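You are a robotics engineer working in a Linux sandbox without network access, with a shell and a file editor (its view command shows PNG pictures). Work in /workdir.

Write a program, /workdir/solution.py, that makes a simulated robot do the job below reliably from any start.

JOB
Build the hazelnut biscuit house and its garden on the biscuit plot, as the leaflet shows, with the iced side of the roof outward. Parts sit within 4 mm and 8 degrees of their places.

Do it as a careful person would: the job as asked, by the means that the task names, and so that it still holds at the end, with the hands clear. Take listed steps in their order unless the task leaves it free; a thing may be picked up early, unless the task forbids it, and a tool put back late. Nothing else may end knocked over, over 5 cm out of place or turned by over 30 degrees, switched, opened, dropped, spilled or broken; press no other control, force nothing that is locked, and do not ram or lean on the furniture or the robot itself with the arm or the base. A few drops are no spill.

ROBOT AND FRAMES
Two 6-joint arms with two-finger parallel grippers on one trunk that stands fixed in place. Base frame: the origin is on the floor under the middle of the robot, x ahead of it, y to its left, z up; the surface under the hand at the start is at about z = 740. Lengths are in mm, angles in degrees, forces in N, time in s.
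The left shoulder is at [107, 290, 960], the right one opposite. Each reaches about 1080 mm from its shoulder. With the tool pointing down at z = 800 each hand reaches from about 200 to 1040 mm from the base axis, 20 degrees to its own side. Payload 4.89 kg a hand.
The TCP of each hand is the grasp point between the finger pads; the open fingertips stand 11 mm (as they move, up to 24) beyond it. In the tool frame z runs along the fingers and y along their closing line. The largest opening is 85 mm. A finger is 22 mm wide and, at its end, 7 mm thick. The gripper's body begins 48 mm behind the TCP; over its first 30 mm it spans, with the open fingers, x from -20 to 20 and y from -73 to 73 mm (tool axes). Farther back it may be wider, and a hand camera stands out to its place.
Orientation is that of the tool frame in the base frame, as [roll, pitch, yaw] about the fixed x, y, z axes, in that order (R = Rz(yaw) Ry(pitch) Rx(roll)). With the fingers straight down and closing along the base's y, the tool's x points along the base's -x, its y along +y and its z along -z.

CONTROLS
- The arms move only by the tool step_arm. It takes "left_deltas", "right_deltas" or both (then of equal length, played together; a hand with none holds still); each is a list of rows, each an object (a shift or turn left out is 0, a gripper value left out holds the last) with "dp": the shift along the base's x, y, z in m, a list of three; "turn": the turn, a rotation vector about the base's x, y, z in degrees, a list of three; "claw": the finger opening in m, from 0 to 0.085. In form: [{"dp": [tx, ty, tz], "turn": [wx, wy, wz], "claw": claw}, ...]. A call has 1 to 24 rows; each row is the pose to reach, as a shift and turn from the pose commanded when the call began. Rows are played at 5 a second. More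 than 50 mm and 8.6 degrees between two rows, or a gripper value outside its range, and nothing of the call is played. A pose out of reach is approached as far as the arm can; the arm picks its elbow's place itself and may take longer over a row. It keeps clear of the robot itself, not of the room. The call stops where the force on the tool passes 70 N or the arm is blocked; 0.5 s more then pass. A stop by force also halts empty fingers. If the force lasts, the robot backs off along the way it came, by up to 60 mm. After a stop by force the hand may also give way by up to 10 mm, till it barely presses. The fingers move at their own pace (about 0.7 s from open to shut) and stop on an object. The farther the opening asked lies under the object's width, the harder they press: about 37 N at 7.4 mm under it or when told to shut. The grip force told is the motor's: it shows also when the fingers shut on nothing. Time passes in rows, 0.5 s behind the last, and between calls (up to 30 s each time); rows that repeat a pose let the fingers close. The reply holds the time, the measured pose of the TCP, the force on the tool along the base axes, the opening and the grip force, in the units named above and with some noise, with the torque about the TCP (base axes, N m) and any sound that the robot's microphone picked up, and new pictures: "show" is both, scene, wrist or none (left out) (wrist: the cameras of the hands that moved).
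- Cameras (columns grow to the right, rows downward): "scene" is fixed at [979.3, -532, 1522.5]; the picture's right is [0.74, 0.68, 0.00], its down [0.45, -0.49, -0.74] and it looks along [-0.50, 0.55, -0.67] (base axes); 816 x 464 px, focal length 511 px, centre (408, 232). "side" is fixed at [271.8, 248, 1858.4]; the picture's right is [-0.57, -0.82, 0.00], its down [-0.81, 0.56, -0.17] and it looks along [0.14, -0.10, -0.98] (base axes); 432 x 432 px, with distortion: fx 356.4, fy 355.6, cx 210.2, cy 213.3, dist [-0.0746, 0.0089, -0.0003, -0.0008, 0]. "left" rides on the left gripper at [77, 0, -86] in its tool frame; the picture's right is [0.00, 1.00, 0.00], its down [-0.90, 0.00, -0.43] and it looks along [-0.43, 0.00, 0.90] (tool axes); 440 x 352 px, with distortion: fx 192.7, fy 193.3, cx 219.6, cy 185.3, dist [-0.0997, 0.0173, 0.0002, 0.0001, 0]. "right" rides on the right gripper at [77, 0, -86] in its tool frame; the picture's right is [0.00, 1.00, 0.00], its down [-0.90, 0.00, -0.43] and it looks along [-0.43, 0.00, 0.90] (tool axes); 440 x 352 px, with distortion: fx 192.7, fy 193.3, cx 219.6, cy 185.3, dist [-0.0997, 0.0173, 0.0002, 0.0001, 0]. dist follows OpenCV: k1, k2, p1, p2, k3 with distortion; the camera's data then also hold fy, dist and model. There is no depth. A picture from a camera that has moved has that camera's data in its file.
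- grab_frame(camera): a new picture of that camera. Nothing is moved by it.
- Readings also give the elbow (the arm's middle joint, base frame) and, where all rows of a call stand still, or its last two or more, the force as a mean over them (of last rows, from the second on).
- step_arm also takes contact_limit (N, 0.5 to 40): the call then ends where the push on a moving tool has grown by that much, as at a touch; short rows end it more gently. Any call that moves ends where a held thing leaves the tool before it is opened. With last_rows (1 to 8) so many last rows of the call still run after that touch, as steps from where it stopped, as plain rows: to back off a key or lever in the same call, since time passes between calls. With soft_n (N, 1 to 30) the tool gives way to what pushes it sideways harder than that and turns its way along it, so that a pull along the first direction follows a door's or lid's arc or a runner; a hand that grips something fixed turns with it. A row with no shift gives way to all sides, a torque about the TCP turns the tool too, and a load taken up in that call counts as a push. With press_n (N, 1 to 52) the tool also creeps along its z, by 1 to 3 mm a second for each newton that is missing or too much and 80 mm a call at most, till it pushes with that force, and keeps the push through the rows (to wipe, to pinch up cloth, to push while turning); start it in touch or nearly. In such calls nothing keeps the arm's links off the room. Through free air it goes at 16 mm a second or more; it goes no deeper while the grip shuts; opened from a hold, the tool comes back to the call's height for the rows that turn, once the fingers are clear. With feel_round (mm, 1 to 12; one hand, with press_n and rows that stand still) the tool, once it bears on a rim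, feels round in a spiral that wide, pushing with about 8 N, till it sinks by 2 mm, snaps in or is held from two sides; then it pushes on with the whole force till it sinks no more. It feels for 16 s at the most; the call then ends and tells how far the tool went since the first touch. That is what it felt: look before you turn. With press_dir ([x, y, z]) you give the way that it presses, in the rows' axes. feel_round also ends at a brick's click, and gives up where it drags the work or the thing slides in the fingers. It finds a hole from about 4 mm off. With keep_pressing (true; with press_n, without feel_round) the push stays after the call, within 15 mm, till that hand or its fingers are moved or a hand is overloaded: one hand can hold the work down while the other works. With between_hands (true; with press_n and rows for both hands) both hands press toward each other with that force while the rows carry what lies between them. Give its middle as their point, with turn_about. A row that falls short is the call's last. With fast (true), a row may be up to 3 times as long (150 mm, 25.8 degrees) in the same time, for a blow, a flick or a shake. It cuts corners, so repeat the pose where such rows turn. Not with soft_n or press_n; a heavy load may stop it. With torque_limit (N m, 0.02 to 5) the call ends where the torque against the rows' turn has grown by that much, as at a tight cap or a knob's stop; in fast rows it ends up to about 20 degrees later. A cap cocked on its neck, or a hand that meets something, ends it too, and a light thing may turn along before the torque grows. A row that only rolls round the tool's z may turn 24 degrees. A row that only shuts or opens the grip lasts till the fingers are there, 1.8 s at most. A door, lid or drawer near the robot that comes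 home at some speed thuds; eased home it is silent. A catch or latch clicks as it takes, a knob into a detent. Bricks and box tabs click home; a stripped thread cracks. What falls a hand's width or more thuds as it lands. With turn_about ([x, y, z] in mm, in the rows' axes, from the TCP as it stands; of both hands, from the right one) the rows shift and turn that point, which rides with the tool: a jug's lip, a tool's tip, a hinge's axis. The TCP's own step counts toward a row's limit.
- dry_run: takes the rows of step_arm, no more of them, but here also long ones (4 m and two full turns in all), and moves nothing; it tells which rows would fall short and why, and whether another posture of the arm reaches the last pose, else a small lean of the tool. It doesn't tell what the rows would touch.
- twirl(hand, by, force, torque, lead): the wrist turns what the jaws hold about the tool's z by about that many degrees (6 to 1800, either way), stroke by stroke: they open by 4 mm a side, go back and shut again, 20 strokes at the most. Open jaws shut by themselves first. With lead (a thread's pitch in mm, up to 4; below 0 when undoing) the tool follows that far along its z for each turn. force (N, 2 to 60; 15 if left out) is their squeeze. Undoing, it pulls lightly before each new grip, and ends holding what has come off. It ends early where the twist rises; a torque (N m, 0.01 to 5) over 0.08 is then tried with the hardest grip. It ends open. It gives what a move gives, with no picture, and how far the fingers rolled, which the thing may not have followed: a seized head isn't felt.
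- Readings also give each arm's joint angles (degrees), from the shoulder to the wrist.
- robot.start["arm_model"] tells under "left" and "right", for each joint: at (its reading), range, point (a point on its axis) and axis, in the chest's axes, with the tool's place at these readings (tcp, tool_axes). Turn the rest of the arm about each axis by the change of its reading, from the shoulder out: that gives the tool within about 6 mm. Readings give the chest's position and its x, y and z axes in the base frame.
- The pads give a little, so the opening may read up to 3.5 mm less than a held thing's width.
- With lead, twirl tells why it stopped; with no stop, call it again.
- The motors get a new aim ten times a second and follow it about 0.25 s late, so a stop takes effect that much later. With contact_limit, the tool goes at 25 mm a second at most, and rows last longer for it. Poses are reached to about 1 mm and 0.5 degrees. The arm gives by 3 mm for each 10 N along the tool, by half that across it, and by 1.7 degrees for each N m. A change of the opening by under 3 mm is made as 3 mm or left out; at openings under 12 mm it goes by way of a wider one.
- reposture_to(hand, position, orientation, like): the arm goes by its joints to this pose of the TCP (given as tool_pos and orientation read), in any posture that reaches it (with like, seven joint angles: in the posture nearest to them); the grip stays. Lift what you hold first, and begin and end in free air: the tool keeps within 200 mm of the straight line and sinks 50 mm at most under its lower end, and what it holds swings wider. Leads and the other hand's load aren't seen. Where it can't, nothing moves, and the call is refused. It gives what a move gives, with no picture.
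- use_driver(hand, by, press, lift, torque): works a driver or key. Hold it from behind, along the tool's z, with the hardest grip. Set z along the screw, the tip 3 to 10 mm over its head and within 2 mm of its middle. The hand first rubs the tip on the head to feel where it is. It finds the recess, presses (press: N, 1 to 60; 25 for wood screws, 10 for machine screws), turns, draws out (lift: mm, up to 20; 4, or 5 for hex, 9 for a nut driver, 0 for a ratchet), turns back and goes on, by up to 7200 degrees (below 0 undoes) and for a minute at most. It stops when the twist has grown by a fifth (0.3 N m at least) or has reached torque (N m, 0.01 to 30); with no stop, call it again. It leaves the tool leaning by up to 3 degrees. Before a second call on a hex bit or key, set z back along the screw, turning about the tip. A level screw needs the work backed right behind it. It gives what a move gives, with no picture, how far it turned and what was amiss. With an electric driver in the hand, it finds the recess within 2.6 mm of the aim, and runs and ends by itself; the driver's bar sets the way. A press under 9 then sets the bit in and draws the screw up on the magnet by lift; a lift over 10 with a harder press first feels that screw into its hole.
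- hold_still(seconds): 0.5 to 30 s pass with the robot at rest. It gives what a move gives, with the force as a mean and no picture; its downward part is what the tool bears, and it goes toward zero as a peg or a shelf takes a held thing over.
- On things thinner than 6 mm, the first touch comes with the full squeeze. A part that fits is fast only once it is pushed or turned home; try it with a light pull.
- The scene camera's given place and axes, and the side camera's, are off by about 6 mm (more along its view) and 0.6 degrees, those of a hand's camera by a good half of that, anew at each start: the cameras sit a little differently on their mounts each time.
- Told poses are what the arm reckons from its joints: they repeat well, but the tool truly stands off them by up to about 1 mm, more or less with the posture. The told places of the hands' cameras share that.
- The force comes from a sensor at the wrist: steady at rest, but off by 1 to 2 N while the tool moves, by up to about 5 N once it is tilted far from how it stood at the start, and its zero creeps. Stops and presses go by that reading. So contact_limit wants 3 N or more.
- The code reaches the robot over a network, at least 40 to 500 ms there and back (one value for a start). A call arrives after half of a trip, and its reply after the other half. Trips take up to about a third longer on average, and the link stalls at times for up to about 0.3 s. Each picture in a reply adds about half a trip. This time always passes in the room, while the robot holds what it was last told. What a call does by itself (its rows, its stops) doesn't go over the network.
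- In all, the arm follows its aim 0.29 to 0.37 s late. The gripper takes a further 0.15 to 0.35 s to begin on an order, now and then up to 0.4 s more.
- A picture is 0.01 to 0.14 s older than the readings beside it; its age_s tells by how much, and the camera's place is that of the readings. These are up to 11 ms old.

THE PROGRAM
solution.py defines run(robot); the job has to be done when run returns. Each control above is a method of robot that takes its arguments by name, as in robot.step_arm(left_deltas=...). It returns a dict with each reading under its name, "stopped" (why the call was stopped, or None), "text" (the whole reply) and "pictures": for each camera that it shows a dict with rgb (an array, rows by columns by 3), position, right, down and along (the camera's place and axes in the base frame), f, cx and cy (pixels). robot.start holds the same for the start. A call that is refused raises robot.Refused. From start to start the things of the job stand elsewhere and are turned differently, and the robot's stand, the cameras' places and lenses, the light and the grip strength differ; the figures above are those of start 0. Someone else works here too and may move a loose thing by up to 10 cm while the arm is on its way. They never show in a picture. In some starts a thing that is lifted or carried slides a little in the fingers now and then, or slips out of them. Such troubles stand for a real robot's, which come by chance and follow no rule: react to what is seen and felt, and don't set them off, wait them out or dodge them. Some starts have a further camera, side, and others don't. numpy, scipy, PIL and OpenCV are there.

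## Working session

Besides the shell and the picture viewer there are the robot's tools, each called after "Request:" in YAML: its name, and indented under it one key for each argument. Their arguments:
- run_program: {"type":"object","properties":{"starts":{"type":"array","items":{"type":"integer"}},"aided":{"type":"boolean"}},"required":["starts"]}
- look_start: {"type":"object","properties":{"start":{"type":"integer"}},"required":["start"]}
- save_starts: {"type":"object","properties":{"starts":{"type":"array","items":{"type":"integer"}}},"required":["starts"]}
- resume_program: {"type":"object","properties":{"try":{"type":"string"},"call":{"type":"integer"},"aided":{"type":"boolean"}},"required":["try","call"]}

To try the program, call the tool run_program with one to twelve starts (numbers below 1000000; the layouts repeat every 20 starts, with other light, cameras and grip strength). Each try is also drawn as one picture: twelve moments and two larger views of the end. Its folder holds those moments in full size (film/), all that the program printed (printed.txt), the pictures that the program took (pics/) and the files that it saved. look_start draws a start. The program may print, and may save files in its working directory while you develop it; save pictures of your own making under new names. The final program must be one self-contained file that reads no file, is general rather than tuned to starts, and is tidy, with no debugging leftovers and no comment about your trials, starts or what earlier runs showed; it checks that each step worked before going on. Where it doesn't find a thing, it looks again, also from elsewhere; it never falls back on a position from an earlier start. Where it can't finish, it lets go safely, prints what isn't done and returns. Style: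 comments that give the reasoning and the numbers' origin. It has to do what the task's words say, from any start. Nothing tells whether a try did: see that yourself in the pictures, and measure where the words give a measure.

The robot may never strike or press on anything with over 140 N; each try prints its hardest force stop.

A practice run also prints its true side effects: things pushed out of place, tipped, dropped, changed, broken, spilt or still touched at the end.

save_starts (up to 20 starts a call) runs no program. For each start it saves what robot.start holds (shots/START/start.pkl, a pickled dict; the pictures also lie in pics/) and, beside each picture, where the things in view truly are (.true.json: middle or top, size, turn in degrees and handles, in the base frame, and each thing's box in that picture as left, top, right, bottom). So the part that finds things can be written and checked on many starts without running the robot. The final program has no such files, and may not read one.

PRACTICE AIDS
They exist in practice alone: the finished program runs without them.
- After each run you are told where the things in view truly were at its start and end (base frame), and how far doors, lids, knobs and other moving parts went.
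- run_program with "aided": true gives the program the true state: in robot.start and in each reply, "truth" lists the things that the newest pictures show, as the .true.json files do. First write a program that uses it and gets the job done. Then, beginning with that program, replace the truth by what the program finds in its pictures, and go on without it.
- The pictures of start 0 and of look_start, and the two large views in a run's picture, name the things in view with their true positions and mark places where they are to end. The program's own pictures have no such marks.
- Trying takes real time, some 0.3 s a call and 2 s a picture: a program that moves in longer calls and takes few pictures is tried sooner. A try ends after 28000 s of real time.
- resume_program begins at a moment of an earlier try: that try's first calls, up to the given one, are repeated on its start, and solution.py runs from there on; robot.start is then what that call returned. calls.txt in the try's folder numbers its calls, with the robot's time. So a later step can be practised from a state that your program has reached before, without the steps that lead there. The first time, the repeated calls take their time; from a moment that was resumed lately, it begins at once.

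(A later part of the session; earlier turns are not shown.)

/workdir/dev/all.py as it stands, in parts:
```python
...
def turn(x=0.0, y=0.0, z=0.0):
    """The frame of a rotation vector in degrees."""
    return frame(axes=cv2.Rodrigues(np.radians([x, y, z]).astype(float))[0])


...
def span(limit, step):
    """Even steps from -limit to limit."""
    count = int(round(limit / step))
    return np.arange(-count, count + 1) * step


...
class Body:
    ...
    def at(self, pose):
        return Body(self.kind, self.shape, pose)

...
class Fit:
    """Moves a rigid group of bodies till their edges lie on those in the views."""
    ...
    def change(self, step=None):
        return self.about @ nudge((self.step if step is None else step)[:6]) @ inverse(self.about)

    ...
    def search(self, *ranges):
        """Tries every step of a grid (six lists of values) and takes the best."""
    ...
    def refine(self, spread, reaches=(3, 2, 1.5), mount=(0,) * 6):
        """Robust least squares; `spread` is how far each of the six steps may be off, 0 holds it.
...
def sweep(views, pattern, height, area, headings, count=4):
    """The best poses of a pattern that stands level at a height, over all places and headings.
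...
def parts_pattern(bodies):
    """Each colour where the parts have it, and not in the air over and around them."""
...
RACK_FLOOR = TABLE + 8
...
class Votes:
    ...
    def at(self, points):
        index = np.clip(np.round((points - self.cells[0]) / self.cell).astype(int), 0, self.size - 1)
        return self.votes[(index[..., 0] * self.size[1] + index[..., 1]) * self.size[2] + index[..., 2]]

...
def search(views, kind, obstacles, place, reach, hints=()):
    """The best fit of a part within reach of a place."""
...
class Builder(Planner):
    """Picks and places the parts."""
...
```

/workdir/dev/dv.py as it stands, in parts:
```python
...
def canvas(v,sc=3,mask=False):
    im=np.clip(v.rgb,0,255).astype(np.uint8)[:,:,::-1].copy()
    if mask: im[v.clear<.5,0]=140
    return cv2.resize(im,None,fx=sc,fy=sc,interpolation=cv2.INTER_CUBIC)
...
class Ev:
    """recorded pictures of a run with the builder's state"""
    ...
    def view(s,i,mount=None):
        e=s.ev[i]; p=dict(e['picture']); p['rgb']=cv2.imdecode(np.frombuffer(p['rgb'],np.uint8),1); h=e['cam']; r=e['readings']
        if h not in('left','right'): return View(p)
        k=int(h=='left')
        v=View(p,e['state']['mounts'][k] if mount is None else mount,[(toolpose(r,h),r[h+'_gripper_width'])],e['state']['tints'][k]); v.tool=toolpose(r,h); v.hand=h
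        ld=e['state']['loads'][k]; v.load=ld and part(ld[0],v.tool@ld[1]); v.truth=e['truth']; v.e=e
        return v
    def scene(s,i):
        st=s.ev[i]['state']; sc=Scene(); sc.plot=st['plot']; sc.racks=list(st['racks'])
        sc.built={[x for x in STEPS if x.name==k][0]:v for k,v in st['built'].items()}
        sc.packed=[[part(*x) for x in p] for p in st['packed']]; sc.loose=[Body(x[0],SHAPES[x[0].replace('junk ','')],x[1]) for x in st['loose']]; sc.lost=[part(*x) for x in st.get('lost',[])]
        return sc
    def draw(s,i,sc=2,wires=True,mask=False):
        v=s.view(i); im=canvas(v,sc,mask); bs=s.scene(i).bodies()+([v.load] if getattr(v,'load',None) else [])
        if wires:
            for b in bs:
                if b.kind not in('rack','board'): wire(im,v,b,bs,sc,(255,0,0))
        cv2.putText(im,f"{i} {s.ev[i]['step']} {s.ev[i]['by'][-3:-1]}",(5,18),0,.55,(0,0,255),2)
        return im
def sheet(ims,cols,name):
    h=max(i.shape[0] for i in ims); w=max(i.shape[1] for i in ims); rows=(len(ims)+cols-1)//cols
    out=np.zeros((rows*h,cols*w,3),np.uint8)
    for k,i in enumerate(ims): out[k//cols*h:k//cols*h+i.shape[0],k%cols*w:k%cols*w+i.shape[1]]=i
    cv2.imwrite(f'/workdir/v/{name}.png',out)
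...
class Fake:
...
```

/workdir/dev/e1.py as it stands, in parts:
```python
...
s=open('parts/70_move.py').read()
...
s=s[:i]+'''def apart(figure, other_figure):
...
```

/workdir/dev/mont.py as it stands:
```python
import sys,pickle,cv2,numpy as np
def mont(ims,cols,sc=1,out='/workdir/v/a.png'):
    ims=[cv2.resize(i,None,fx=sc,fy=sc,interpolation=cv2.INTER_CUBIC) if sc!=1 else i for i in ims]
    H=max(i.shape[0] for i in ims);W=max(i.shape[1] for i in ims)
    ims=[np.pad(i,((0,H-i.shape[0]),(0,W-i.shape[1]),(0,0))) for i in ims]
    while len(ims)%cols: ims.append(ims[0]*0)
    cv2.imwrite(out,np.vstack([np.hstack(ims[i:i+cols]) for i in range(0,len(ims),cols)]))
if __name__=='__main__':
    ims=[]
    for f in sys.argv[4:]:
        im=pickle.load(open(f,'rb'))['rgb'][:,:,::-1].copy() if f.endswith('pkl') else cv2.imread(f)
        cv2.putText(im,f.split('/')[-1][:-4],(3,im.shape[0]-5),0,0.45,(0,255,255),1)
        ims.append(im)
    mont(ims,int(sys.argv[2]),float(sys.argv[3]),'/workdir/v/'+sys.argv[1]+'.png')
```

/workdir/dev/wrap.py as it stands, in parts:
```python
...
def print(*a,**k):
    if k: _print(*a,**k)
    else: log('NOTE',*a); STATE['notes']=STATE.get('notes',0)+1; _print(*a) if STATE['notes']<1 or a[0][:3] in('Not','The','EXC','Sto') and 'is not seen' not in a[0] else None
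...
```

```bash
cd /workdir/dev; cat > /tmp/a.py <<'E'
from dv import *
E=Ev('049_start523')
sheet([E.draw(i,1.5,False) for i in (15,16,17)]+[E.draw(i,1.5,True) for i in (18,16,17)],3,'a')
E
PYTHONPATH=. python /tmp/a.py; cat parts/20_see.py parts/25_fit.py
```

```text
# ----------------------------------------------------------------------------- the gripper

def gripper_boxes(opening):
    """The hand as boxes (least corner, most corner) in the tool frame.

    The jaws swing on links, so the tips come 13 mm forward as they shut.  The widths were
    measured in pictures of one hand taken by the other.
    """
    half, tip = opening / 2, fingertip(opening)
    boxes = [((-20, -45, -75), (20, 45, -48)), ((-38, -42, -150), (38, 42, -75)),
             ((-57, -18, -122), (-30, 18, -83)), ((38, -22, -116), (100, 22, -83))]
    knuckle = min(half + 31, 68)
    for x, inner, outer, back, front in (
            (11, half, half + 7, 38, 0), (7.5, half, half + 14, 40, 6),
            (15, half + 4, half + 22, 47, 38), (16, half + 4, knuckle + 3, 58, 44),
            (19, 6, (knuckle + 70) / 2 + 3, 72, 58), (19.5, 6, 68, 100, 72)):
        for a, b in ((inner, outer), (-outer, -inner)):
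            boxes.append(((-x, a, tip - back), (x, b, tip - front)))
    return np.array(boxes, float)


@functools.lru_cache(None)
def gripper_shapes(opening):
    return [Shape([box(*(least + most)[:2] / 2, *(most - least)[:2])], least[2], most[2], pitch=6.0)
            for least, most in gripper_boxes(opening)]


def fingertip(opening):
    """How far the tips stand beyond the TCP: 11 mm open, 24.5 mm shut, along the links' arc."""
    return float(np.interp(opening, [0, 12, 30, 50, 70, 85], [24.5, 24.5, 23.3, 20.5, 15.8, 11]))


# ----------------------------------------------------------------------------- pictures

class View:
    """A picture with its camera; `mount` is the correction found for the camera's told pose."""

    def __init__(self, picture, mount=np.eye(4), hands=(), tint=(0.0, 0.0)):
        self.rgb = np.asarray(picture["rgb"], np.float32)
        self.told = frame(picture["position"], np.array([picture[k] for k in ("right", "down", "along")], float).T)
        self.mount, self.tint = mount, tint
        self.focal = np.array([picture["f"], picture.get("fy", picture["f"])], float)
        self.middle = np.array([picture["cx"], picture["cy"]], float)
        self.distortion = np.array(picture.get("dist", [0] * 5), float)
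        self.maps = {}
        self.clear = self._mask(hands)

    @property
    def pose(self):
        return self.told @ self.mount

    def project(self, points, camera=None):
        local = carry(inverse(self.pose if camera is None else camera), points)
        flat = np.clip(local[..., :2] / np.maximum(local[..., 2:], 1e-3), -3, 3)
        x, y = flat[..., 0], flat[..., 1]
        r2 = x * x + y * y
        k1, k2, p1, p2, _ = self.distortion
        skew = np.stack([2 * p1 * x * y + p2 * (r2 + 2 * x * x), p1 * (r2 + 2 * y * y) + 2 * p2 * x * y], -1)
        near = np.minimum(r2, 3.0)                  # the lens model holds only inside the picture
        return (flat * (1 + k1 * near + k2 * near * near)[..., None] + skew) * self.focal + self.middle

    def shown(self, points, screens):
        """The pixels of those points that neither the hand nor other things hide."""
        sight, pixels = points - self.pose[:3, 3], self.project(points)
        free = first_hits(screens, self.pose[:3, 3], unit(sight))[0] > np.linalg.norm(sight, axis=1)
        return pixels[free & (lookup(self.clear, pixels) > 0.9)]

    def trace(self, bodies):
        """For every second pixel, the distance to the body that it should show and that body's index."""
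        rows, columns = (np.arange(0, size, 2) for size in self.clear.shape)
        pixels = np.ascontiguousarray(grid(rows, columns)[:, None, ::-1])
        lens = np.array([[self.focal[0], 0, self.middle[0]], [0, self.focal[1], self.middle[1]], [0, 0, 1]])
        flat = cv2.undistortPoints(pixels, lens, self.distortion)[:, 0]
        rays = unit(np.c_[flat, np.ones(len(flat))]) @ self.pose[:3, :3].T
        return (a.reshape(len(rows), -1) for a in first_hits(bodies, self.pose[:3, 3], rays))

    def hues(self):
        """Log red/green, log blue/green and log brightness, each about 0 on the table's wood."""
        logs = np.log(cv2.GaussianBlur(self.rgb, (0, 0), 0.6) + 8)
        green = logs[..., 1]
        return (logs[..., 0] - green - 0.125 - self.tint[0], logs[..., 2] - green + 0.24 - self.tint[1],
                green - np.percentile(green[self.clear > 0], 70))

    def likeness(self, colour):
        """For each pixel, from 0 to 1, how well it fits a kind of biscuit.

        All the wood lies on the line red = -blue / 2, lit or shaded.  Orange and chocolate
        lie 0.12 and 0.17 to its red side, green far to the other, and the golden rods are
        0.24 less blue than the table.  The pale wafer differs from wood in brightness alone.
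        """
        if not self.maps:
            red, blue, light = self.hues()
            off_wood = red + blue / 2

            def ramp(value, zero, one):
                return np.clip((value - zero) / (one - zero), 0, 1)

            self.maps = {
                "biscuit": ramp(light, -1.3, 0.0),
                "orange": ramp(off_wood, 0.02, 0.09) * ramp(red, 0.07, 0.19) * ramp(blue, 0.0, -0.12),
                "dark": ramp(off_wood, 0.03, 0.11) * ramp(blue, -0.12, -0.02) * ramp(light, -0.1, -0.5),
                "green": ramp(off_wood, -0.12, -0.36),
                "golden": ramp(blue, -0.08, -0.24) * ramp(off_wood, 0.1, 0.03) * ramp(red, -0.1, -0.02)
                          * ramp(light, -1.0, -0.6),
                "pale": ramp(light, -0.6, 0.3) * ramp(blue, -0.14, -0.06)}
            # White lines of icing, 2 mm wide, belong to the biscuit on both sides of them.
            white = cv2.dilate(ramp(blue, 0.0, 0.08) * ramp(light, -0.8, -0.45), np.ones((3, 3)))
            white = np.maximum(white, ramp(abs(off_wood), 0.04, 0.08))
            for name in ("orange", "dark", "green"):
                closed = cv2.morphologyEx(self.maps[name], cv2.MORPH_CLOSE, np.ones((7, 7)))
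                self.maps[name] = np.maximum(self.maps[name], np.minimum(closed, white))
        return self.maps[colour]

    def paper(self):
        """1 on large white patches, such as the leaflet, and on what they enclose."""
        _, blue, light = self.hues()
        white = cv2.dilate(np.uint8((blue > 0.11) & (light > -0.6) & (self.clear > 0)), np.ones((5, 5)))
        mask = np.zeros_like(self.clear)
        for patch in cv2.findContours(white, cv2.RETR_EXTERNAL, cv2.CHAIN_APPROX_SIMPLE)[0]:
            if min(cv2.minAreaRect(patch)[1]) > 40:     # twice as wide as the chimney in a close view
                cv2.fillPoly(mask, [patch], 1)
        return mask

    def edginess(self):
        """For each pixel, from 0 to 1, how near it lies to a sharp step in colour."""
        smooth = cv2.GaussianBlur(self.rgb, (0, 0), 1.0)
        slope = np.linalg.norm(np.concatenate(np.gradient(smooth, axis=(0, 1)), 2), axis=2)
        return cv2.GaussianBlur(np.clip((slope - 3) / 6, 0, 1), (0, 0), 1.0)

    def _mask(self, hands):
        """1 where the picture shows the room, 0 on the hands and on the rim."""
        mask = np.zeros(self.rgb.shape[:2], np.uint8)
        for tool, opening in hands:
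            for least, most in np.delete(gripper_boxes(opening), [1, 2, 3], 0):     # those lie behind the camera
                corners = self.project(carry(tool, grid(*zip(least, most))))
                cv2.fillConvexPoly(mask, cv2.convexHull(np.round(corners).astype(np.int32)), 1)
        mask[[0, -1]] = mask[:, [0, -1]] = 1
        return 1 - cv2.dilate(mask, np.ones((7, 7), np.uint8)).astype(np.float32)


# ----------------------------------------------------------------------------- fitting the model to pictures

FAINT = ("golden", "pale")      # too like the plot or the wood to go by colour alone: any edge counts


class Outline:
    """The edge points of a body that a view shows, in the body's frame.

    A part counts with its silhouette only, since its faces differ little in shade.  The plot
    counts with the rims of its slots, which are dark from every side, and with its far edges:
    a side that faces the camera may be lit as brightly as the top.
    """

    def __init__(self, view, body, others):
        shape, eye = body.shape, view.pose[:3, 3]
        sight = carry(inverse(body.pose), eye) - shape.points
        is_plot = shape is BISCUIT
        if is_plot:
            outward, slot = shape.normals_b, (abs(shape.points[:, :2]) < INSIDE_RIM).all(1)
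            keep = (shape.normals_a[:, 2] > 0.5) & (slot | ((outward * sight).sum(1) < 0))
        else:
            keep = (shape.normals_a * sight).sum(1) * (shape.normals_b * sight).sum(1) < 0
            outward = shape.normals_a + shape.normals_b
        points, tangents, outward, sight = (a[keep] for a in (shape.points, shape.tangents, outward, sight))
        aside = unit(np.cross(tangents, sight))
        aside *= np.sign((aside * outward).sum(1))[:, None]
        depth = np.linalg.norm(sight, axis=1)
        aside *= depth[:, None] / view.focal[0]                     # about one pixel

        pixels = view.project(carry(body.pose, points))
        along = view.project(carry(body.pose, points + tangents)) - pixels
        normals = unit(along[:, ::-1] * [1, -1])
        normals *= np.sign(((view.project(carry(body.pose, points + aside)) - pixels) * normals).sum(1))[:, None]
        keep = lookup(view.clear, pixels) > 0.9

        bodies = [Body("board", BOARD, body.pose) if is_plot else body] + others
        hues = np.array([b.shape.colour for b in bodies] + [None], object)
        inner_depth, _ = first_hits(others, eye, unit(carry(body.pose, points - aside) - eye))
        outer_depth, outer = first_hits(bodies, eye, unit(carry(body.pose, points + 2 * aside) - eye))
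        keep &= np.minimum(inner_depth, outer_depth) > depth - 2
        if is_plot:                                 # only against the dark board is a rim sharp
            keep &= np.array([b.shape is BOARD for b in bodies] + [False])[outer]
        else:
            # The shadows between the racks' rails look like biscuit, so edges there are left out.
            keep &= (hues[outer] != shape.colour) & (hues[outer] != "rail")
        self.view, self.body = view, body
        self.points, self.normals = points[keep], normals[keep]
        # Points crowd on foreshortened edges; under 3 pixels apart they tell the same.
        self.weights = np.minimum(np.linalg.norm(along[keep], axis=1), 1.0)

    def contrast(self, poses):
        """For each pose of the body, how much more the inside is like it than the outside."""
        likeness = self.view.likeness(self.body.shape.colour)
        pixels = self.view.project(self.points @ np.swapaxes(poses[:, :3, :3], 1, 2) + poses[:, None, :3, 3])
        step = 1.5 * self.normals
        score = lookup(likeness, pixels - step) - lookup(likeness, pixels + step)
        if self.body.shape.colour in FAINT:
            jump = lookup(self.view.rgb, pixels - step) - lookup(self.view.rgb, pixels + step)
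            score = score / 2 + np.minimum(np.linalg.norm(jump, axis=-1) / 80, 0.5)
        return score @ self.weights

    def find(self, pixels, reach):
        """The edge next to each pixel, along its normal, and whether there is one."""
        steps = span(reach + 2, 0.5)
        spots = pixels[:, None] + self.normals[:, None] * steps[:, None]
        sideways = self.normals[:, None, ::-1] * [1, -1]
        colours = sum(lookup(self.view.rgb, spots + k * sideways) for k in (-0.7, 0, 0.7)) / 3
        like = lookup(self.view.likeness(self.body.shape.colour), spots)
        strength = np.linalg.norm(colours[:, 2:] + np.roll(colours, -1, 1)[:, 2:]
                                  - colours[:, :-2] - np.roll(colours, 1, 1)[:, :-2], axis=2)[:, 2:-2] / 3
        before, here, after = strength[:, :-2], strength[:, 1:-1], strength[:, 2:]
        falls = (like[:, :-6] - like[:, 6:])[:, 1:-1]
        if self.body.shape.colour in FAINT:
            falls = np.maximum(falls, 0) + 0.3
        merit = ((here >= before) & (here > after) & (here > 5) & (falls > 0.15)) * falls * np.sqrt(here)
        merit = merit * np.exp(-0.5 * (steps[4:-4] / reach) ** 2)
        rows, best = np.arange(len(pixels)), merit.argmax(1)
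        a, b, c = before[rows, best], here[rows, best], after[rows, best]
        offset = steps[4:-4][best] + 0.25 * np.clip((a - c) / np.minimum(a - 2 * b + c, -1e-6), -1, 1)
        return pixels + self.normals * offset[:, None], merit[rows, best] > 0


class Fit:
    """Moves a rigid group of bodies till their edges lie on those in the views."""

    def __init__(self, views, bodies, others=(), about=None):
        self.views, self.first = views, pieces(bodies)
        self.others = pieces([b for b in others if b not in bodies])
        self.about = frame(bodies[0].centre, bodies[0].pose[:3, :3]) if about is None else about
        self.step = np.zeros(12)                    # of the group about `about`, of the camera
        self.support = self.seen = 0.0

    def change(self, step=None):
        return self.about @ nudge((self.step if step is None else step)[:6]) @ inverse(self.about)

    @property
    def pose(self):
        return self.change() @ self.first[0].pose

    def outlines(self):
        bodies = [b.at(self.change() @ b.pose) for b in self.first]
        return [(old, Outline(view, new, [b for b in bodies if b is not new] + self.others))
                for view in self.views for old, new in zip(self.first, bodies)]

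    def search(self, *ranges):
        """Tries every step of a grid (six lists of values) and takes the best."""
        steps = self.step[:6] + grid(*ranges)
        changes = np.tile(np.eye(4), (len(steps), 1, 1))
        changes[:, :3, :3] = Rotation.from_rotvec(steps[:, 3:], degrees=True).as_matrix()
        changes[:, :3, 3] = steps[:, :3]
        changes = self.about @ changes @ inverse(self.about)
        scores = sum(outline.contrast(changes @ body.pose) for body, outline in self.outlines())
        self.step[:6] = steps[np.argmax(scores)]
        return self

    def refine(self, spread, reaches=(3, 2, 1.5), mount=(0,) * 6):
        """Robust least squares; `spread` is how far each of the six steps may be off, 0 holds it.

        Afterwards `seen` is the length of outline in view, in points, and `support` the share
        of it that has an edge within a pixel.  That is near 1 for a right fit in a clear view
        and about a half with shadows on it, while chance alone gives up to a quarter.
        """
        spread = np.array([*spread, *mount], float)
        free, prior = np.flatnonzero(spread), self.step.copy()
        for reach in reaches:
            outlines = [(body, outline) for body, outline in self.outlines() if len(outline.points)]
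            if not outlines:
                self.support = self.seen = 0.0
                return self

            def pixels(step):
                change, camera = self.change(step), nudge(step[6:])
                return [o.view.project(carry(change @ body.pose, o.points), o.view.pose @ camera)
                        for body, o in outlines]

            edges, found = (np.concatenate(a) for a in zip(
                *(o.find(p, reach) for (_, o), p in zip(outlines, pixels(self.step)))))
            normals, weights = (np.concatenate(a) for a in zip(*((o.normals, o.weights) for _, o in outlines)))

            def misses(step):
                return ((np.concatenate(pixels(step)) - edges) * normals).sum(1)

            miss = misses(self.step)
            slopes = np.array([(misses(self.step + 0.05 * np.eye(12)[k]) - miss) / 0.05 for k in free])
            slopes, update = slopes.reshape(len(free), len(miss)), np.zeros(len(free))
            for scale in np.array([1.0, 0.6, 0.4, 0.3, 0.25]) * reach:
                # Neighbouring points share their errors, so each counts as good to one pixel only.
                trust = slopes * weights * found / (1 + ((miss + update @ slopes) / scale) ** 2) ** 2
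                stiffness = 1 / spread[free] ** 2
                update = np.linalg.solve(trust @ slopes.T + np.diag(stiffness),
                                         stiffness * (prior - self.step)[free] - trust @ miss)
            self.step[free] += update
            self.seen = weights.sum()
            self.support = weights @ (found & (abs(miss + update @ slopes) < 1.0)) / self.seen
        return self
Traceback (most recent call last):
  File "/tmp/a.py", line 1, in <module>
    from dv import *
  File "/workdir/dev/dv.py", line 2, in <module>
    import numpy as np, cv2
ModuleNotFoundError: No module named 'cv2'
```

View /workdir/v/a.png

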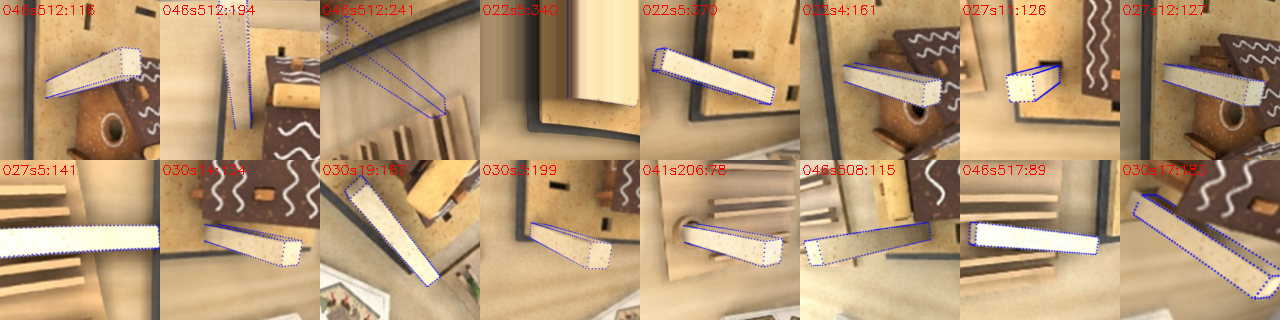

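View /workdir/v/a.png

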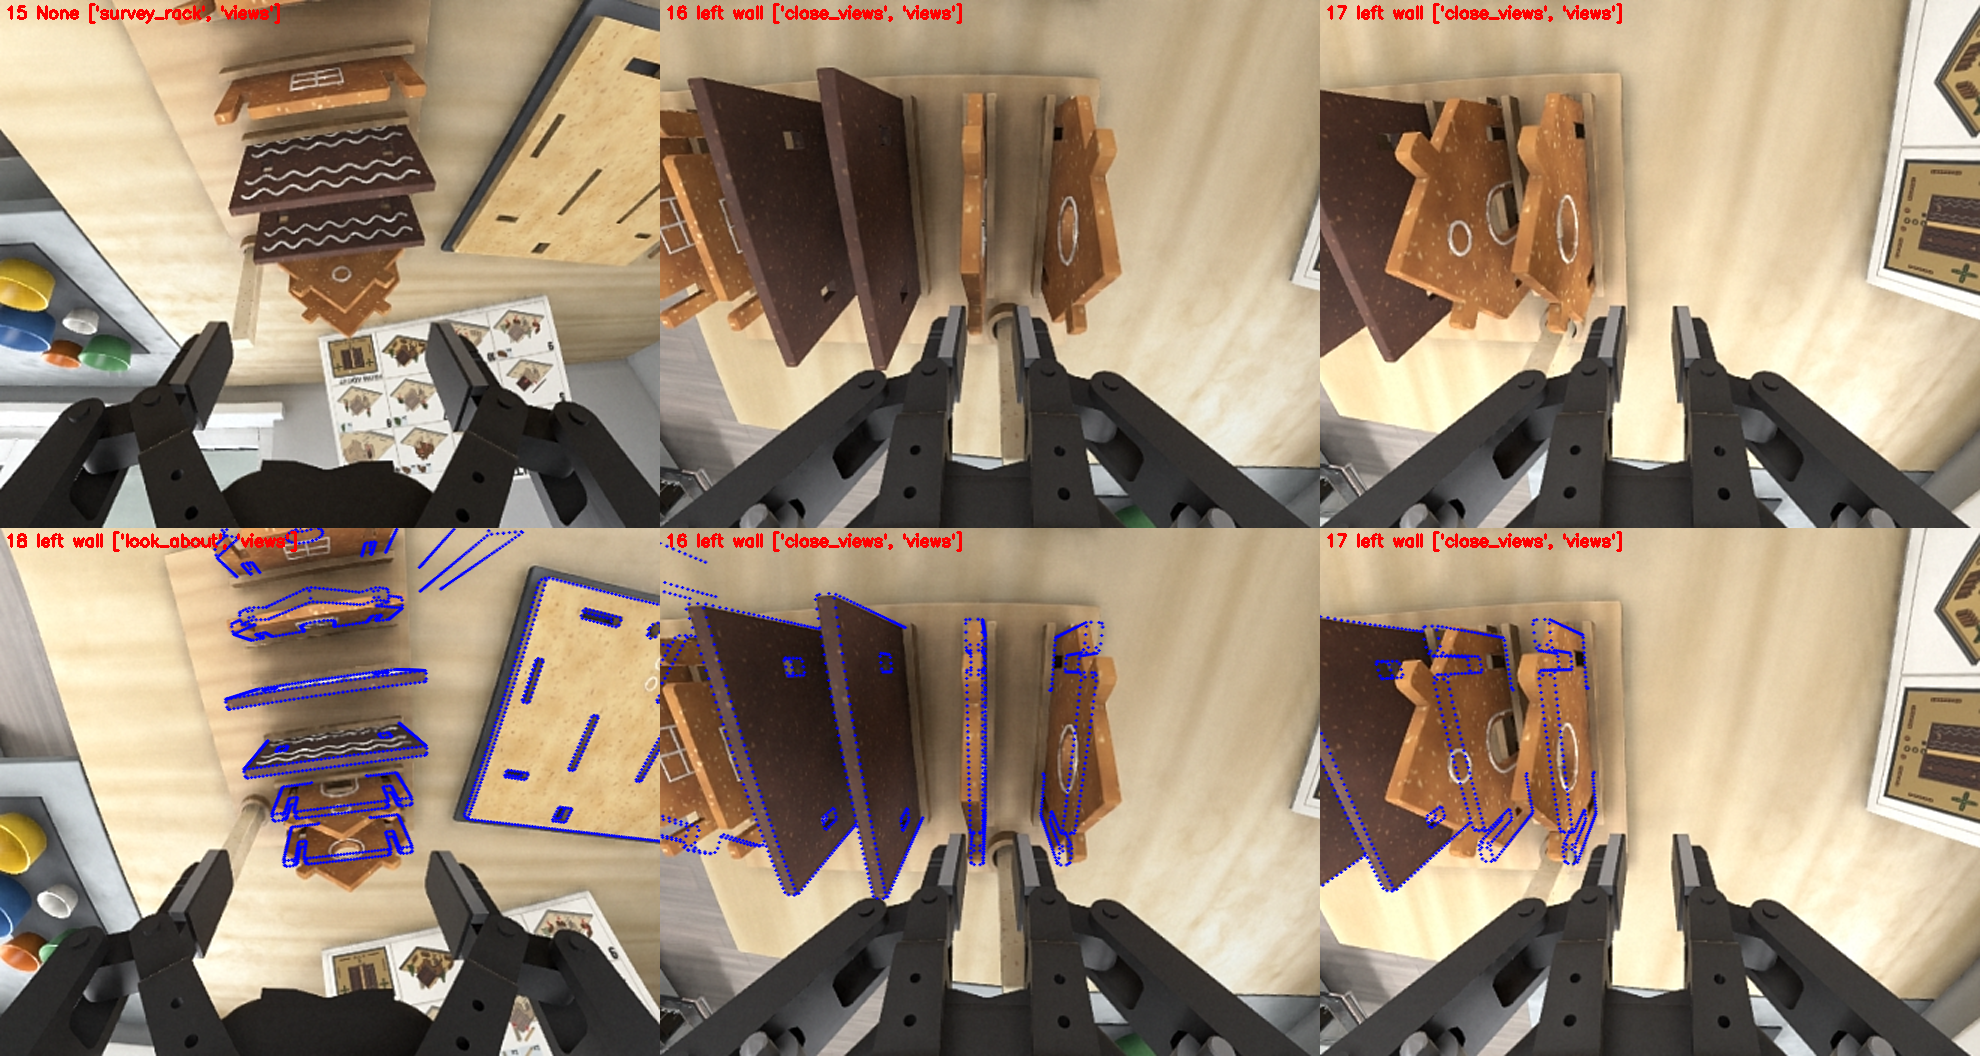

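```bash
cd /workdir/dev; cat parts/30_world.py parts/60_scene.py
```

```text
# ----------------------------------------------------------------------------- the kit

def rails(x, y, length):
    return [Shape([box(x + side * 7, y, 5, length)], 0, 8, "rail", pitch=5.0) for side in (-1, 1)]


def in_row(x, y, z):
    return shift(x, y, z) @ turn(z=-90)


# A rack's frame lies on its floor, 8 mm over the table, with x across its rows.  Each rack
# is listed as the parts that it is packed with and the wood that it is made of; these sizes,
# too, were measured in rectified pictures.
RACKS = [
    ([("wall", in_row(-127.5, 0, 9)), ("wall", in_row(-76.5, 0, 9)),
      ("roof", in_row(-25.5, 0, 48.5)), ("roof", in_row(25.5, 0, 48.5)),
      ("doorway gable", in_row(76.5, 0, 0)), ("window gable", in_row(127.5, 0, 0)),
      ("chimney", in_row(100, -100, 9))],
     [Shape([box(0, -24, 306, 212)], -8, 0, pitch=8.0), Shape([ring(100, -100, 18, 8)], 0, 10, "rail", pitch=5.0)]
     + [rail for x in np.arange(-127.5, 128, 51) for rail in rails(x, 0, 140)]),
    ([("roll", shift(-127.5, -30, 16) @ turn(90)), ("door", in_row(-76.5, -30, 9)),
      ("post", in_row(-127.5, 80, 9)), ("post", in_row(-76.5, 80, 9))]
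     + [(kind, in_row(x, y, z)) for y in (-50, 50)
        for kind, x, z in (("fence", -25.5, 9), ("fence", 25.5, 9), ("foot", 76.5, 9), ("crown", 127.5, 0))],
     [Shape([box(0, 0, 306, 218)], -8, 0, pitch=8.0)] + rails(-76.5, -30, 60)
     + [Shape([ring(x, 80, 12, 8)], 0, 10, "rail", pitch=5.0) for x in (-127.5, -76.5)]
     + [Shape([box(-127.5, y, 20, 8)], 0, 14, "rail", pitch=5.0) for y in (-65, 5)]
     + [rail for x in np.arange(-25.5, 128, 51) for rail in rails(x, 0, 200)])]


# ----------------------------------------------------------------------------- finding things

def sweep(views, pattern, height, area, headings, count=4):
    """The best poses of a pattern that stands level at a height, over all places and headings.

    The pattern is a list of (colour, points, weight).  Each colour's likeness is mapped onto
    level grids, so that the score of all places at once is a sum of shifted slices.
    """
    cell, pad = 4.0, 56                             # the padding takes the largest pattern's radius
    xs, ys = (np.arange(low - pad * cell, high + pad * cell, cell) for low, high in area)
    flat, layers = grid(xs, ys), {}

    def layer(colour, level):
        if (colour, level) not in layers:
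            total, seen = 0.0, 0.0
            for view in views:
                pixels = view.project(np.c_[flat, np.full(len(flat), height + level)])
                clear = lookup(view.clear, pixels)
                total, seen = total + clear * lookup(view.likeness(colour), pixels), seen + clear
            unseen = 0.8 if colour == "biscuit" else 0.0       # the wood is nearly as bright
            mean = (total + 0.05 * unseen) / (seen + 0.05)
            layers[colour, level] = cv2.blur(mean.reshape(len(xs), len(ys)).astype(np.float32), (2, 2))
        return layers[colour, level]

    best = np.full((len(xs) - 2 * pad, len(ys) - 2 * pad), -np.inf, np.float32)
    heading = np.zeros_like(best)
    for yaw in headings:
        score = np.zeros_like(best)
        for colour, points, weight in pattern:
            total = np.zeros_like(best)
            for x, y, z in carry(turn(z=yaw), points):
                i, j = pad + round(x / cell + 0.5), pad + round(y / cell + 0.5)
                total += layer(colour, 8 * round(z / 8))[i:i + best.shape[0], j:j + best.shape[1]]
            score += total * (weight / len(points))
        heading[score > best] = yaw
        best = np.maximum(best, score)
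    peaks = np.argwhere(best == maximum_filter(best, 11))
    peaks = peaks[np.argsort(-best[tuple(peaks.T)])][:count]
    return [shift(xs[pad + i], ys[pad + j], height) @ turn(z=heading[i, j]) for i, j in peaks]


def thinned(points, count):
    """An even sample of points."""
    return points[np.random.default_rng(0).permutation(len(points))[:count]]


def plot_pattern():
    """Dark in the slots and on the board's rim, bright beside them."""
    flat = grid(span(168, 2), span(138, 2))
    edge = BISCUIT.outline_distance(flat)
    inside = (abs(flat) < INSIDE_RIM).all(1)
    points = np.c_[flat, np.zeros(len(flat))]
    return [("biscuit", thinned(points[(edge > 2) & inside], 40), -1.0),
            ("biscuit", thinned(points[(abs(edge - 4) < 2) & ~inside], 50), -1.0),
            ("biscuit", thinned(points[abs(edge + 8) < 2], 70), 2.0)]


def parts_pattern(bodies):
    """Each colour where the parts have it, and not in the air over and around them."""
    pattern, bodies = [], pieces(bodies)
    for colour in sorted({body.shape.colour for body in bodies} - set(FAINT)):
        own = [body for body in bodies if body.shape.colour == colour]
        points = np.vstack([thinned(carry(body.pose, body.shape.core), 16) for body in own])
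        around = np.vstack([points + (x, y, 0) for x in (-60, 0, 60) for y in (-60, 0, 60)])
        around = around[(np.min([body.distance(around) for body in own], 0) > 35)
                        & (np.linalg.norm(around[:, :2], axis=1) < 215)]
        pattern += [(colour, points, 1.0), (colour, thinned(around, 30), -0.5)]
    return pattern


def locate(views, bodies, pattern, height, near=None):
    """Where a level group of bodies, given in its own frame, stands: (pose, support)."""
    if near is None:                                # all that the arms reach
        area, headings, flips = ((260, 900), (-640, 640)), span(180, 3), (0, 180)
    else:
        area, flips = [(c - 130, c + 130) for c in near[:2, 3]], (0,)
        headings = np.degrees(np.arctan2(near[1, 0], near[0, 0])) + span(45, 3)
    results = []
    for guess in sweep(views, pattern, height, area, headings):
        for start in (guess @ turn(z=flip) for flip in flips):
            fit = Fit(views, [b.at(start @ b.pose) for b in bodies], about=start)
            fit.search(span(12, 3), span(12, 3), [0], [0], [0], span(4.5, 1.5))
            fit.refine((5, 5, 2, 0, 0, 2), (3, 2))
            results.append((fit.change() @ start, fit.support * min(1.0, fit.seen / 150)))
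    pose, support = max(results, key=lambda result: result[1])
    return levelled(pose, height), support


# ----------------------------------------------------------------------------- the table as it is believed to be

TABLE = 740.0                               # from the robot's description
RACK_FLOOR = TABLE + 8
RAIL_TOP = RACK_FLOOR + 8
PLOT_TOP = TABLE + 20                       # board and biscuit are 10 mm each
LEVELS = (TABLE, RACK_FLOOR, RAIL_TOP, PLOT_TOP)    # what a fallen part may come to rest on


class Scene:
    """The plot with what is built on it, the racks, and the parts still to be used."""

    def __init__(self):
        self.plot = None
        self.built = {}                     # step: the part's pose in the plot's frame
        self.racks = [None] * len(RACKS)
        self.packed = [[part(kind, pose) for kind, pose in parts] for parts, _ in RACKS]   # in the racks' frames
        self.loose = []                     # parts that are in no rack and in no place
        self.lost = []                      # parts to be searched for, as they were last believed to be

    @property
    def step(self):
        """The leaflet's first step that is not done, or None."""
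        return next((step for step in STEPS if step not in self.built), None)

    def ground(self):
        return [Body("plot", BISCUIT, self.plot), Body("board", BOARD, self.plot)]

    def house(self):
        return [part(step.kind, self.plot @ pose) for step, pose in self.built.items()]

    def stock(self, index):
        return [body.at(self.racks[index] @ body.pose) for body in self.packed[index]]

    def wood(self, index):
        return [Body("rack", shape, self.racks[index]) for shape in RACKS[index][1]]

    def spares(self):
        found = [index for index, pose in enumerate(self.racks) if pose is not None]
        return [body for index in found for body in self.stock(index)] + self.loose

    def bodies(self, without=()):
        found = [index for index, pose in enumerate(self.racks) if pose is not None]
        bodies = self.spares() + [body for index in found for body in self.wood(index)]
        if self.plot is not None:
            bodies += self.ground() + self.house()
        return [a for a in bodies if not any(a.shape is b.shape and np.allclose(a.pose, b.pose) for b in without)]

    def obstacles(self, without=()):
        return self.among(self.bodies(without) + self.lost)     # a lost part may still stand where it was

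    def among(self, bodies):
        return Obstacles(bodies, TABLE, self.boards())

    def rack_of(self, body):
        """The index of the rack that holds a spare part and its entry there, or (None, None)."""
        for index, pose in enumerate(self.racks):
            for entry in self.packed[index] if pose is not None else []:
                if entry.kind == body.kind and np.allclose(pose @ entry.pose, body.pose):
                    return index, entry
        return None, None

    def take(self, body):
        index, entry = self.rack_of(body)
        if entry is not None:
            self.packed[index].remove(entry)
        elif body in self.loose:
            self.loose.remove(body)

    def mislay(self, body):
        self.take(body)
        self.lost.append(body)

    def slots(self, kind):
        """The parts of a kind as they were packed."""
        return [part(kind, rack @ pose) for rack, (parts, _) in zip(self.racks, RACKS)
                for name, pose in parts if name == kind]

    def haunts(self, kind):
        """Where a part that slips easily ends: in or on a place of its kind, or back in its rack."""
        return self.slots(kind) + [part(kind, self.plot @ shift(*step.way_out * out) @ step.place) for step in STEPS
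                                   if step.kind == kind and step not in self.built for out in {0, step.entry}]

    def boards(self):
        """The corners of the plot and the racks."""
        boards = self.ground()[1:] + [self.wood(index)[0] for index in range(len(RACKS))]
        return np.vstack([carry(b.pose, np.c_[b.shape.loops[0], np.zeros(4)]) for b in boards])


def colour_cast(views, bodies):
    """How far a camera's red and blue are off, by the racks' wood, which on average is (0.045, -0.015)."""
    wood = np.array([body.kind == "rack" for body in bodies] + [False])
    hues = np.concatenate([np.stack(view.hues()[:2], -1)[::2, ::2][
        wood[list(view.trace(bodies))[1]] & (view.clear[::2, ::2] > 0)] for view in views])
    return np.median(hues, 0) - (0.045, -0.015) if len(hues) > 500 else np.zeros(2)


def icing(views, roof, others, facing=0.25):
    """Above 0 if a roof panel's +y face is the iced one, below 0 if not, 0 if neither face is seen.

    The wavy lines cover a fifth to a third of the iced face; the other has only a few specks.
    `facing` is the least cosine between the line of sight and a face's normal, as grazing views blur them.
    """
    evidence = 0.0
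    for side in (1, -1):
        flat = grid(span(60, 1.5), span(42, 1.5))
        flat = flat[SHAPES["roof"].outline_distance(flat) < -4]
        points = carry(roof.pose, np.c_[flat[:, 0], np.full(len(flat), 3.6 * side), flat[:, 1]])
        light = []
        for view in views:
            sight = points - view.pose[:3, 3]
            depth, pixels = np.linalg.norm(sight, axis=1), view.project(points)
            seen = (unit(sight) @ roof.pose[:3, 1] * side < -facing) & (lookup(view.clear, pixels) > 0.9)
            for lift in (0, 5):             # with a margin, lest a neighbour's edge count as icing
                rays = unit(sight - (0, 0, lift))
                seen &= first_hits(others, view.pose[:3, 3], rays)[0] > depth
            light.append(lookup(view.hues()[2], pixels[seen]))
        light = np.concatenate(light)
        if len(light) > 500:
            evidence += side * np.clip(np.mean(light > np.percentile(light, 25) + 0.5) - 0.1, -0.1, 0.15)
    return evidence
```

```bash
cd /workdir/dev; for r in /workdir/runs/04[0-9]_*; do echo -n "$(basename $r) "; grep "survey_rack, fit_rack" $r/log.txt | sed -E 's/.*fit_rack\] ([a-z]+) .*step \[(.*)\] sup ([0-9.]+) seen ([0-9]+)/\1 \3 \4/' | tr '\n' ' '; echo; done | column -c 160
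```

```text
bash: column: command not found
```

```bash
cd /workdir/dev; for r in /workdir/runs/0[34][0-9]_*; do grep "survey_rack, fit_rack" $r/log.txt 2>/dev/null| sed -E 's/.*fit_rack\] ([a-z]+) .*step \[(.*)\] sup ([0-9.]+) seen ([0-9]+)/\1 \3/' ; done | sort | awk '{a[$1]=a[$1]" "$2} END{for(k in a) print k, a[k]}' | cut -c1-900
cat > /tmp/a.py <<'E'
from dv import *
E=Ev('049_start523')
b=Builder(Fake(E.start))
views=[h.view(E.start['pictures'][h.side]) for h in b.hands]
sheet([canvas(v,1.5) for v in views]+[cv2.resize(E.start['pictures']['scene']['rgb'][:,:,::-1],None,fx=.8,fy=.8)],3,'a')
for parts in b.scene.packed:
    for guess in sweep(views,parts_pattern(parts),RACK_FLOOR,((260,900),(-640,640)),span(180,3)):
        for flip in (0,180):
            start=guess@turn(z=flip)
            fit=Fit(views,[x.at(start@x.pose) for x in parts],about=start)
            fit.search(span(12,3),span(12,3),[0],[0],[0],span(4.5,1.5)); fit.refine((5,5,2,0,0,2),(3,2))
            p=fit.change()@start
            print(p[:2,3],np.degrees(np.arctan2(p[1,0],p[0,0])).round(),round(fit.support,2),round(fit.seen))
E
PYTHONPATH=.:$PYTHONPATH python /tmp/a.py
```

```text
Traceback (most recent call last):
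  File "/tmp/a.py", line 4, in <module>
    views=[h.view(E.start['pictures'][h.side]) for h in b.hands]
                  ~~~~~~~^^^^^^^^^^^^
KeyError: 'pictures'
```

View /workdir/v/a.png

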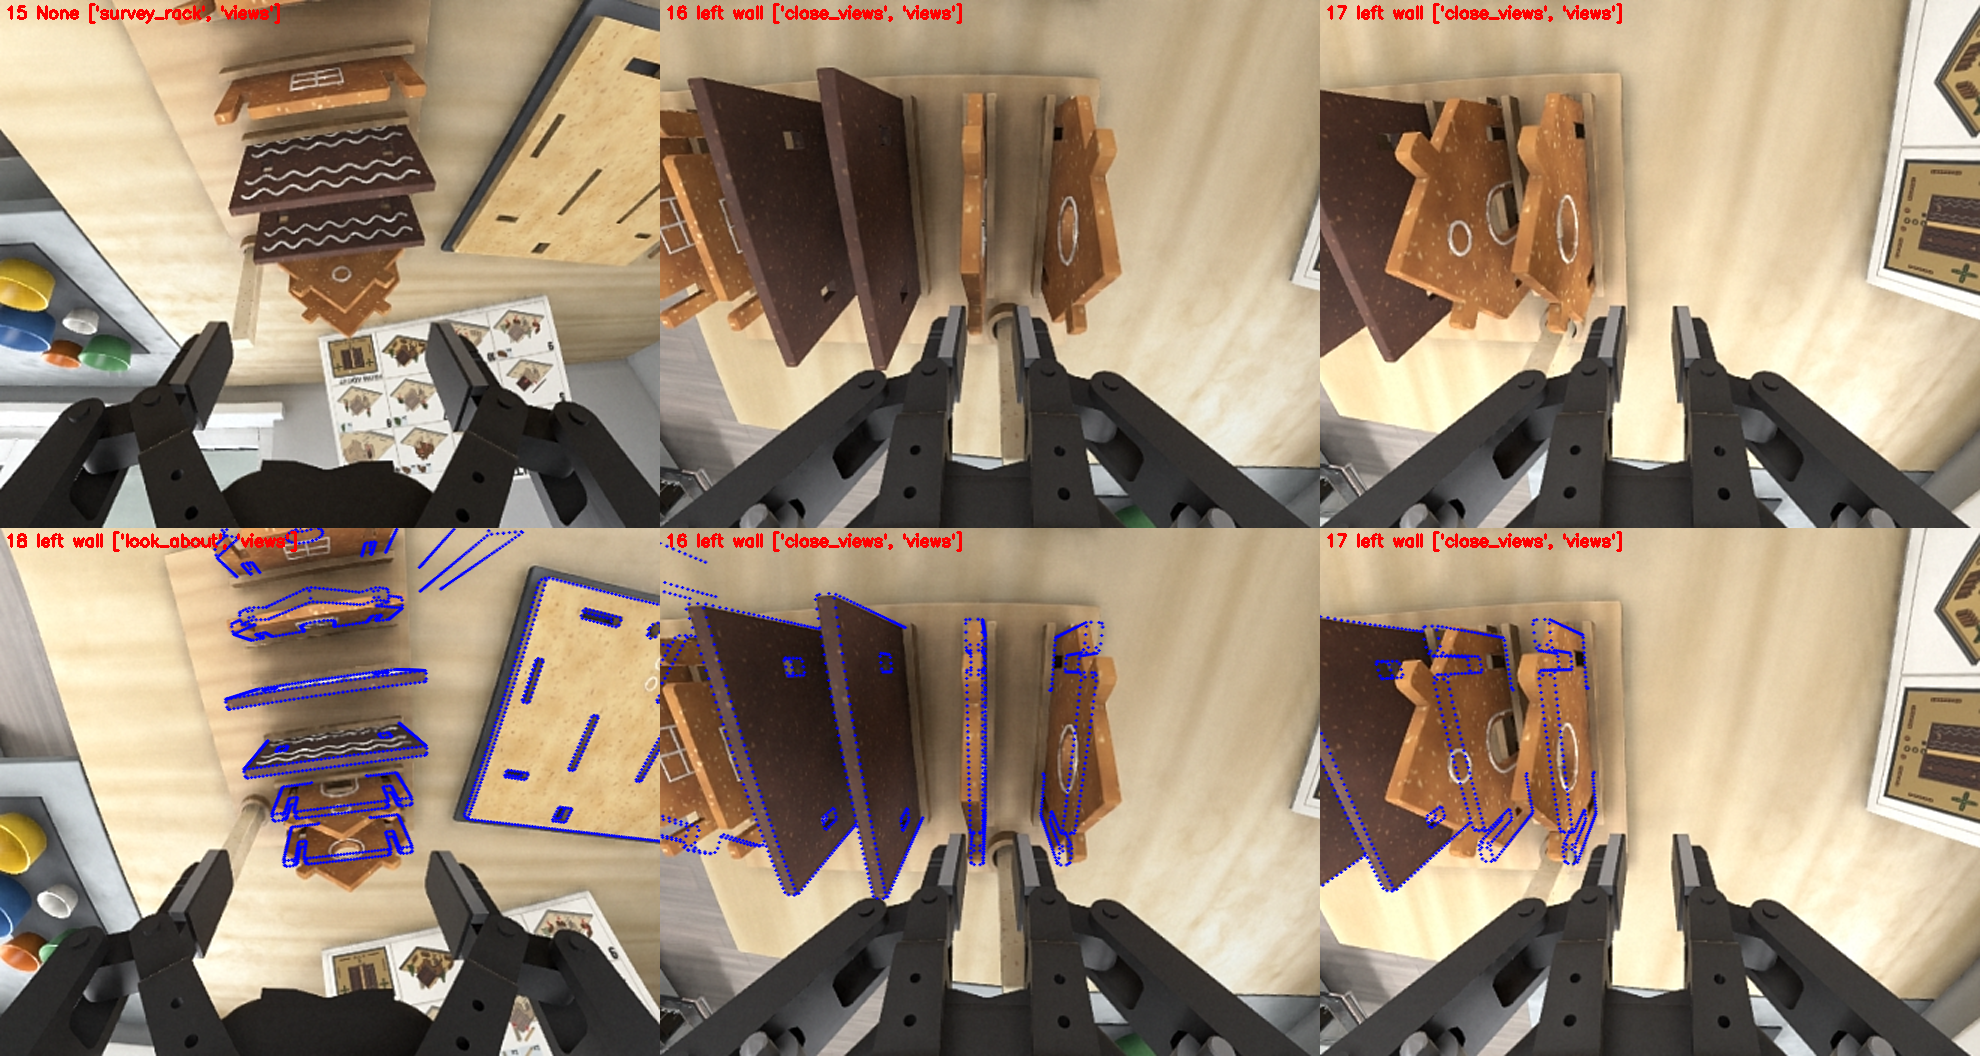

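Request:
save_starts:
  starts: [523,1000,1001,1002,1003,1004,1005,1006,1007,1008,1009,1010,1011,1012,1013,1014,1015,1016,1017,1018]

```text
shots/523: start.pkl, pics/000_scene.true.json, pics/000_right.true.json, pics/000_left.true.json, pics/000_side.true.json
shots/1000: start.pkl, pics/000_scene.true.json, pics/000_right.true.json, pics/000_left.true.json, pics/000_side.true.json
shots/1001: start.pkl, pics/000_scene.true.json, pics/000_right.true.json, pics/000_left.true.json, pics/000_side.true.json
shots/1002: start.pkl, pics/000_scene.true.json, pics/000_right.true.json, pics/000_left.true.json, pics/000_side.true.json
shots/1003: start.pkl, pics/000_scene.true.json, pics/000_right.true.json, pics/000_left.true.json, pics/000_side.true.json
shots/1004: start.pkl, pics/000_scene.true.json, pics/000_right.true.json, pics/000_left.true.json, pics/000_side.true.json
shots/1005: start.pkl, pics/000_scene.true.json, pics/000_right.true.json, pics/000_left.true.json, pics/000_side.true.json
shots/1006: start.pkl, pics/000_scene.true.json, pics/000_right.true.json, pics/000_left.true.json, pics/000_side.true.json
shots/1007: start.pkl, pics/000_scene.true.json, pics/000_right.true.json, pics/000_left.true.json, pics/000_side.true.json
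shots/1008: start.pkl, pics/000_scene.true.json, pics/000_right.true.json, pics/000_left.true.json, pics/000_side.true.json
shots/1009: start.pkl, pics/000_scene.true.json, pics/000_right.true.json, pics/000_left.true.json, pics/000_side.true.json
shots/1010: start.pkl, pics/000_scene.true.json, pics/000_right.true.json, pics/000_left.true.json, pics/000_side.true.json
shots/1011: start.pkl, pics/000_scene.true.json, pics/000_right.true.json, pics/000_left.true.json, pics/000_side.true.json
shots/1012: start.pkl, pics/000_scene.true.json, pics/000_right.true.json, pics/000_left.true.json, pics/000_side.true.json
shots/1013: start.pkl, pics/000_scene.true.json, pics/000_right.true.json, pics/000_left.true.json, pics/000_side.true.json
shots/1014: start.pkl, pics/000_scene.true.json, pics/000_right.true.json, pics/000_left.true.json, pics/000_side.true.json
shots/1015: start.pkl, pics/000_scene.true.json, pics/000_right.true.json, pics/000_left.true.json, pics/000_side.true.json
shots/1016: start.pkl, pics/000_scene.true.json, pics/000_right.true.json, pics/000_left.true.json, pics/000_side.true.json
shots/1017: start.pkl, pics/000_scene.true.json, pics/000_right.true.json, pics/000_left.true.json, pics/000_side.true.json
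shots/1018: start.pkl, pics/000_scene.true.json, pics/000_right.true.json, pics/000_left.true.json, pics/000_side.true.json
```

```bash
cd /workdir/dev; ls /workdir/shots | tr '\n' ' '; for r in /workdir/runs/0[34][0-9]_*; do grep -a "survey_rack, fit_rack" $r/log.txt 2>/dev/null| sed -E 's/.*fit_rack\] ([a-z]+) .* sup ([0-9.]+) seen ([0-9]+)/\1 \2/' ; done | sort > /tmp/s.txt; python - <<'E'
import collections
d=collections.defaultdict(list)
for l in open('/tmp/s.txt'):
    k,v=l.split()[:2]; d[k].append(v)
for k in d: print(k,len(d[k]),' '.join(d[k][:25]),'...',d[k][-1])
E
```

```text
0 1 10 1000 1001 1002 1003 1004 1005 1006 1007 1008 1009 1010 1011 1012 1013 1014 1015 1016 1017 1018 11 12 13 14 15 16 17 18 19 2 3 4 5 523 6 7 8 9 
```

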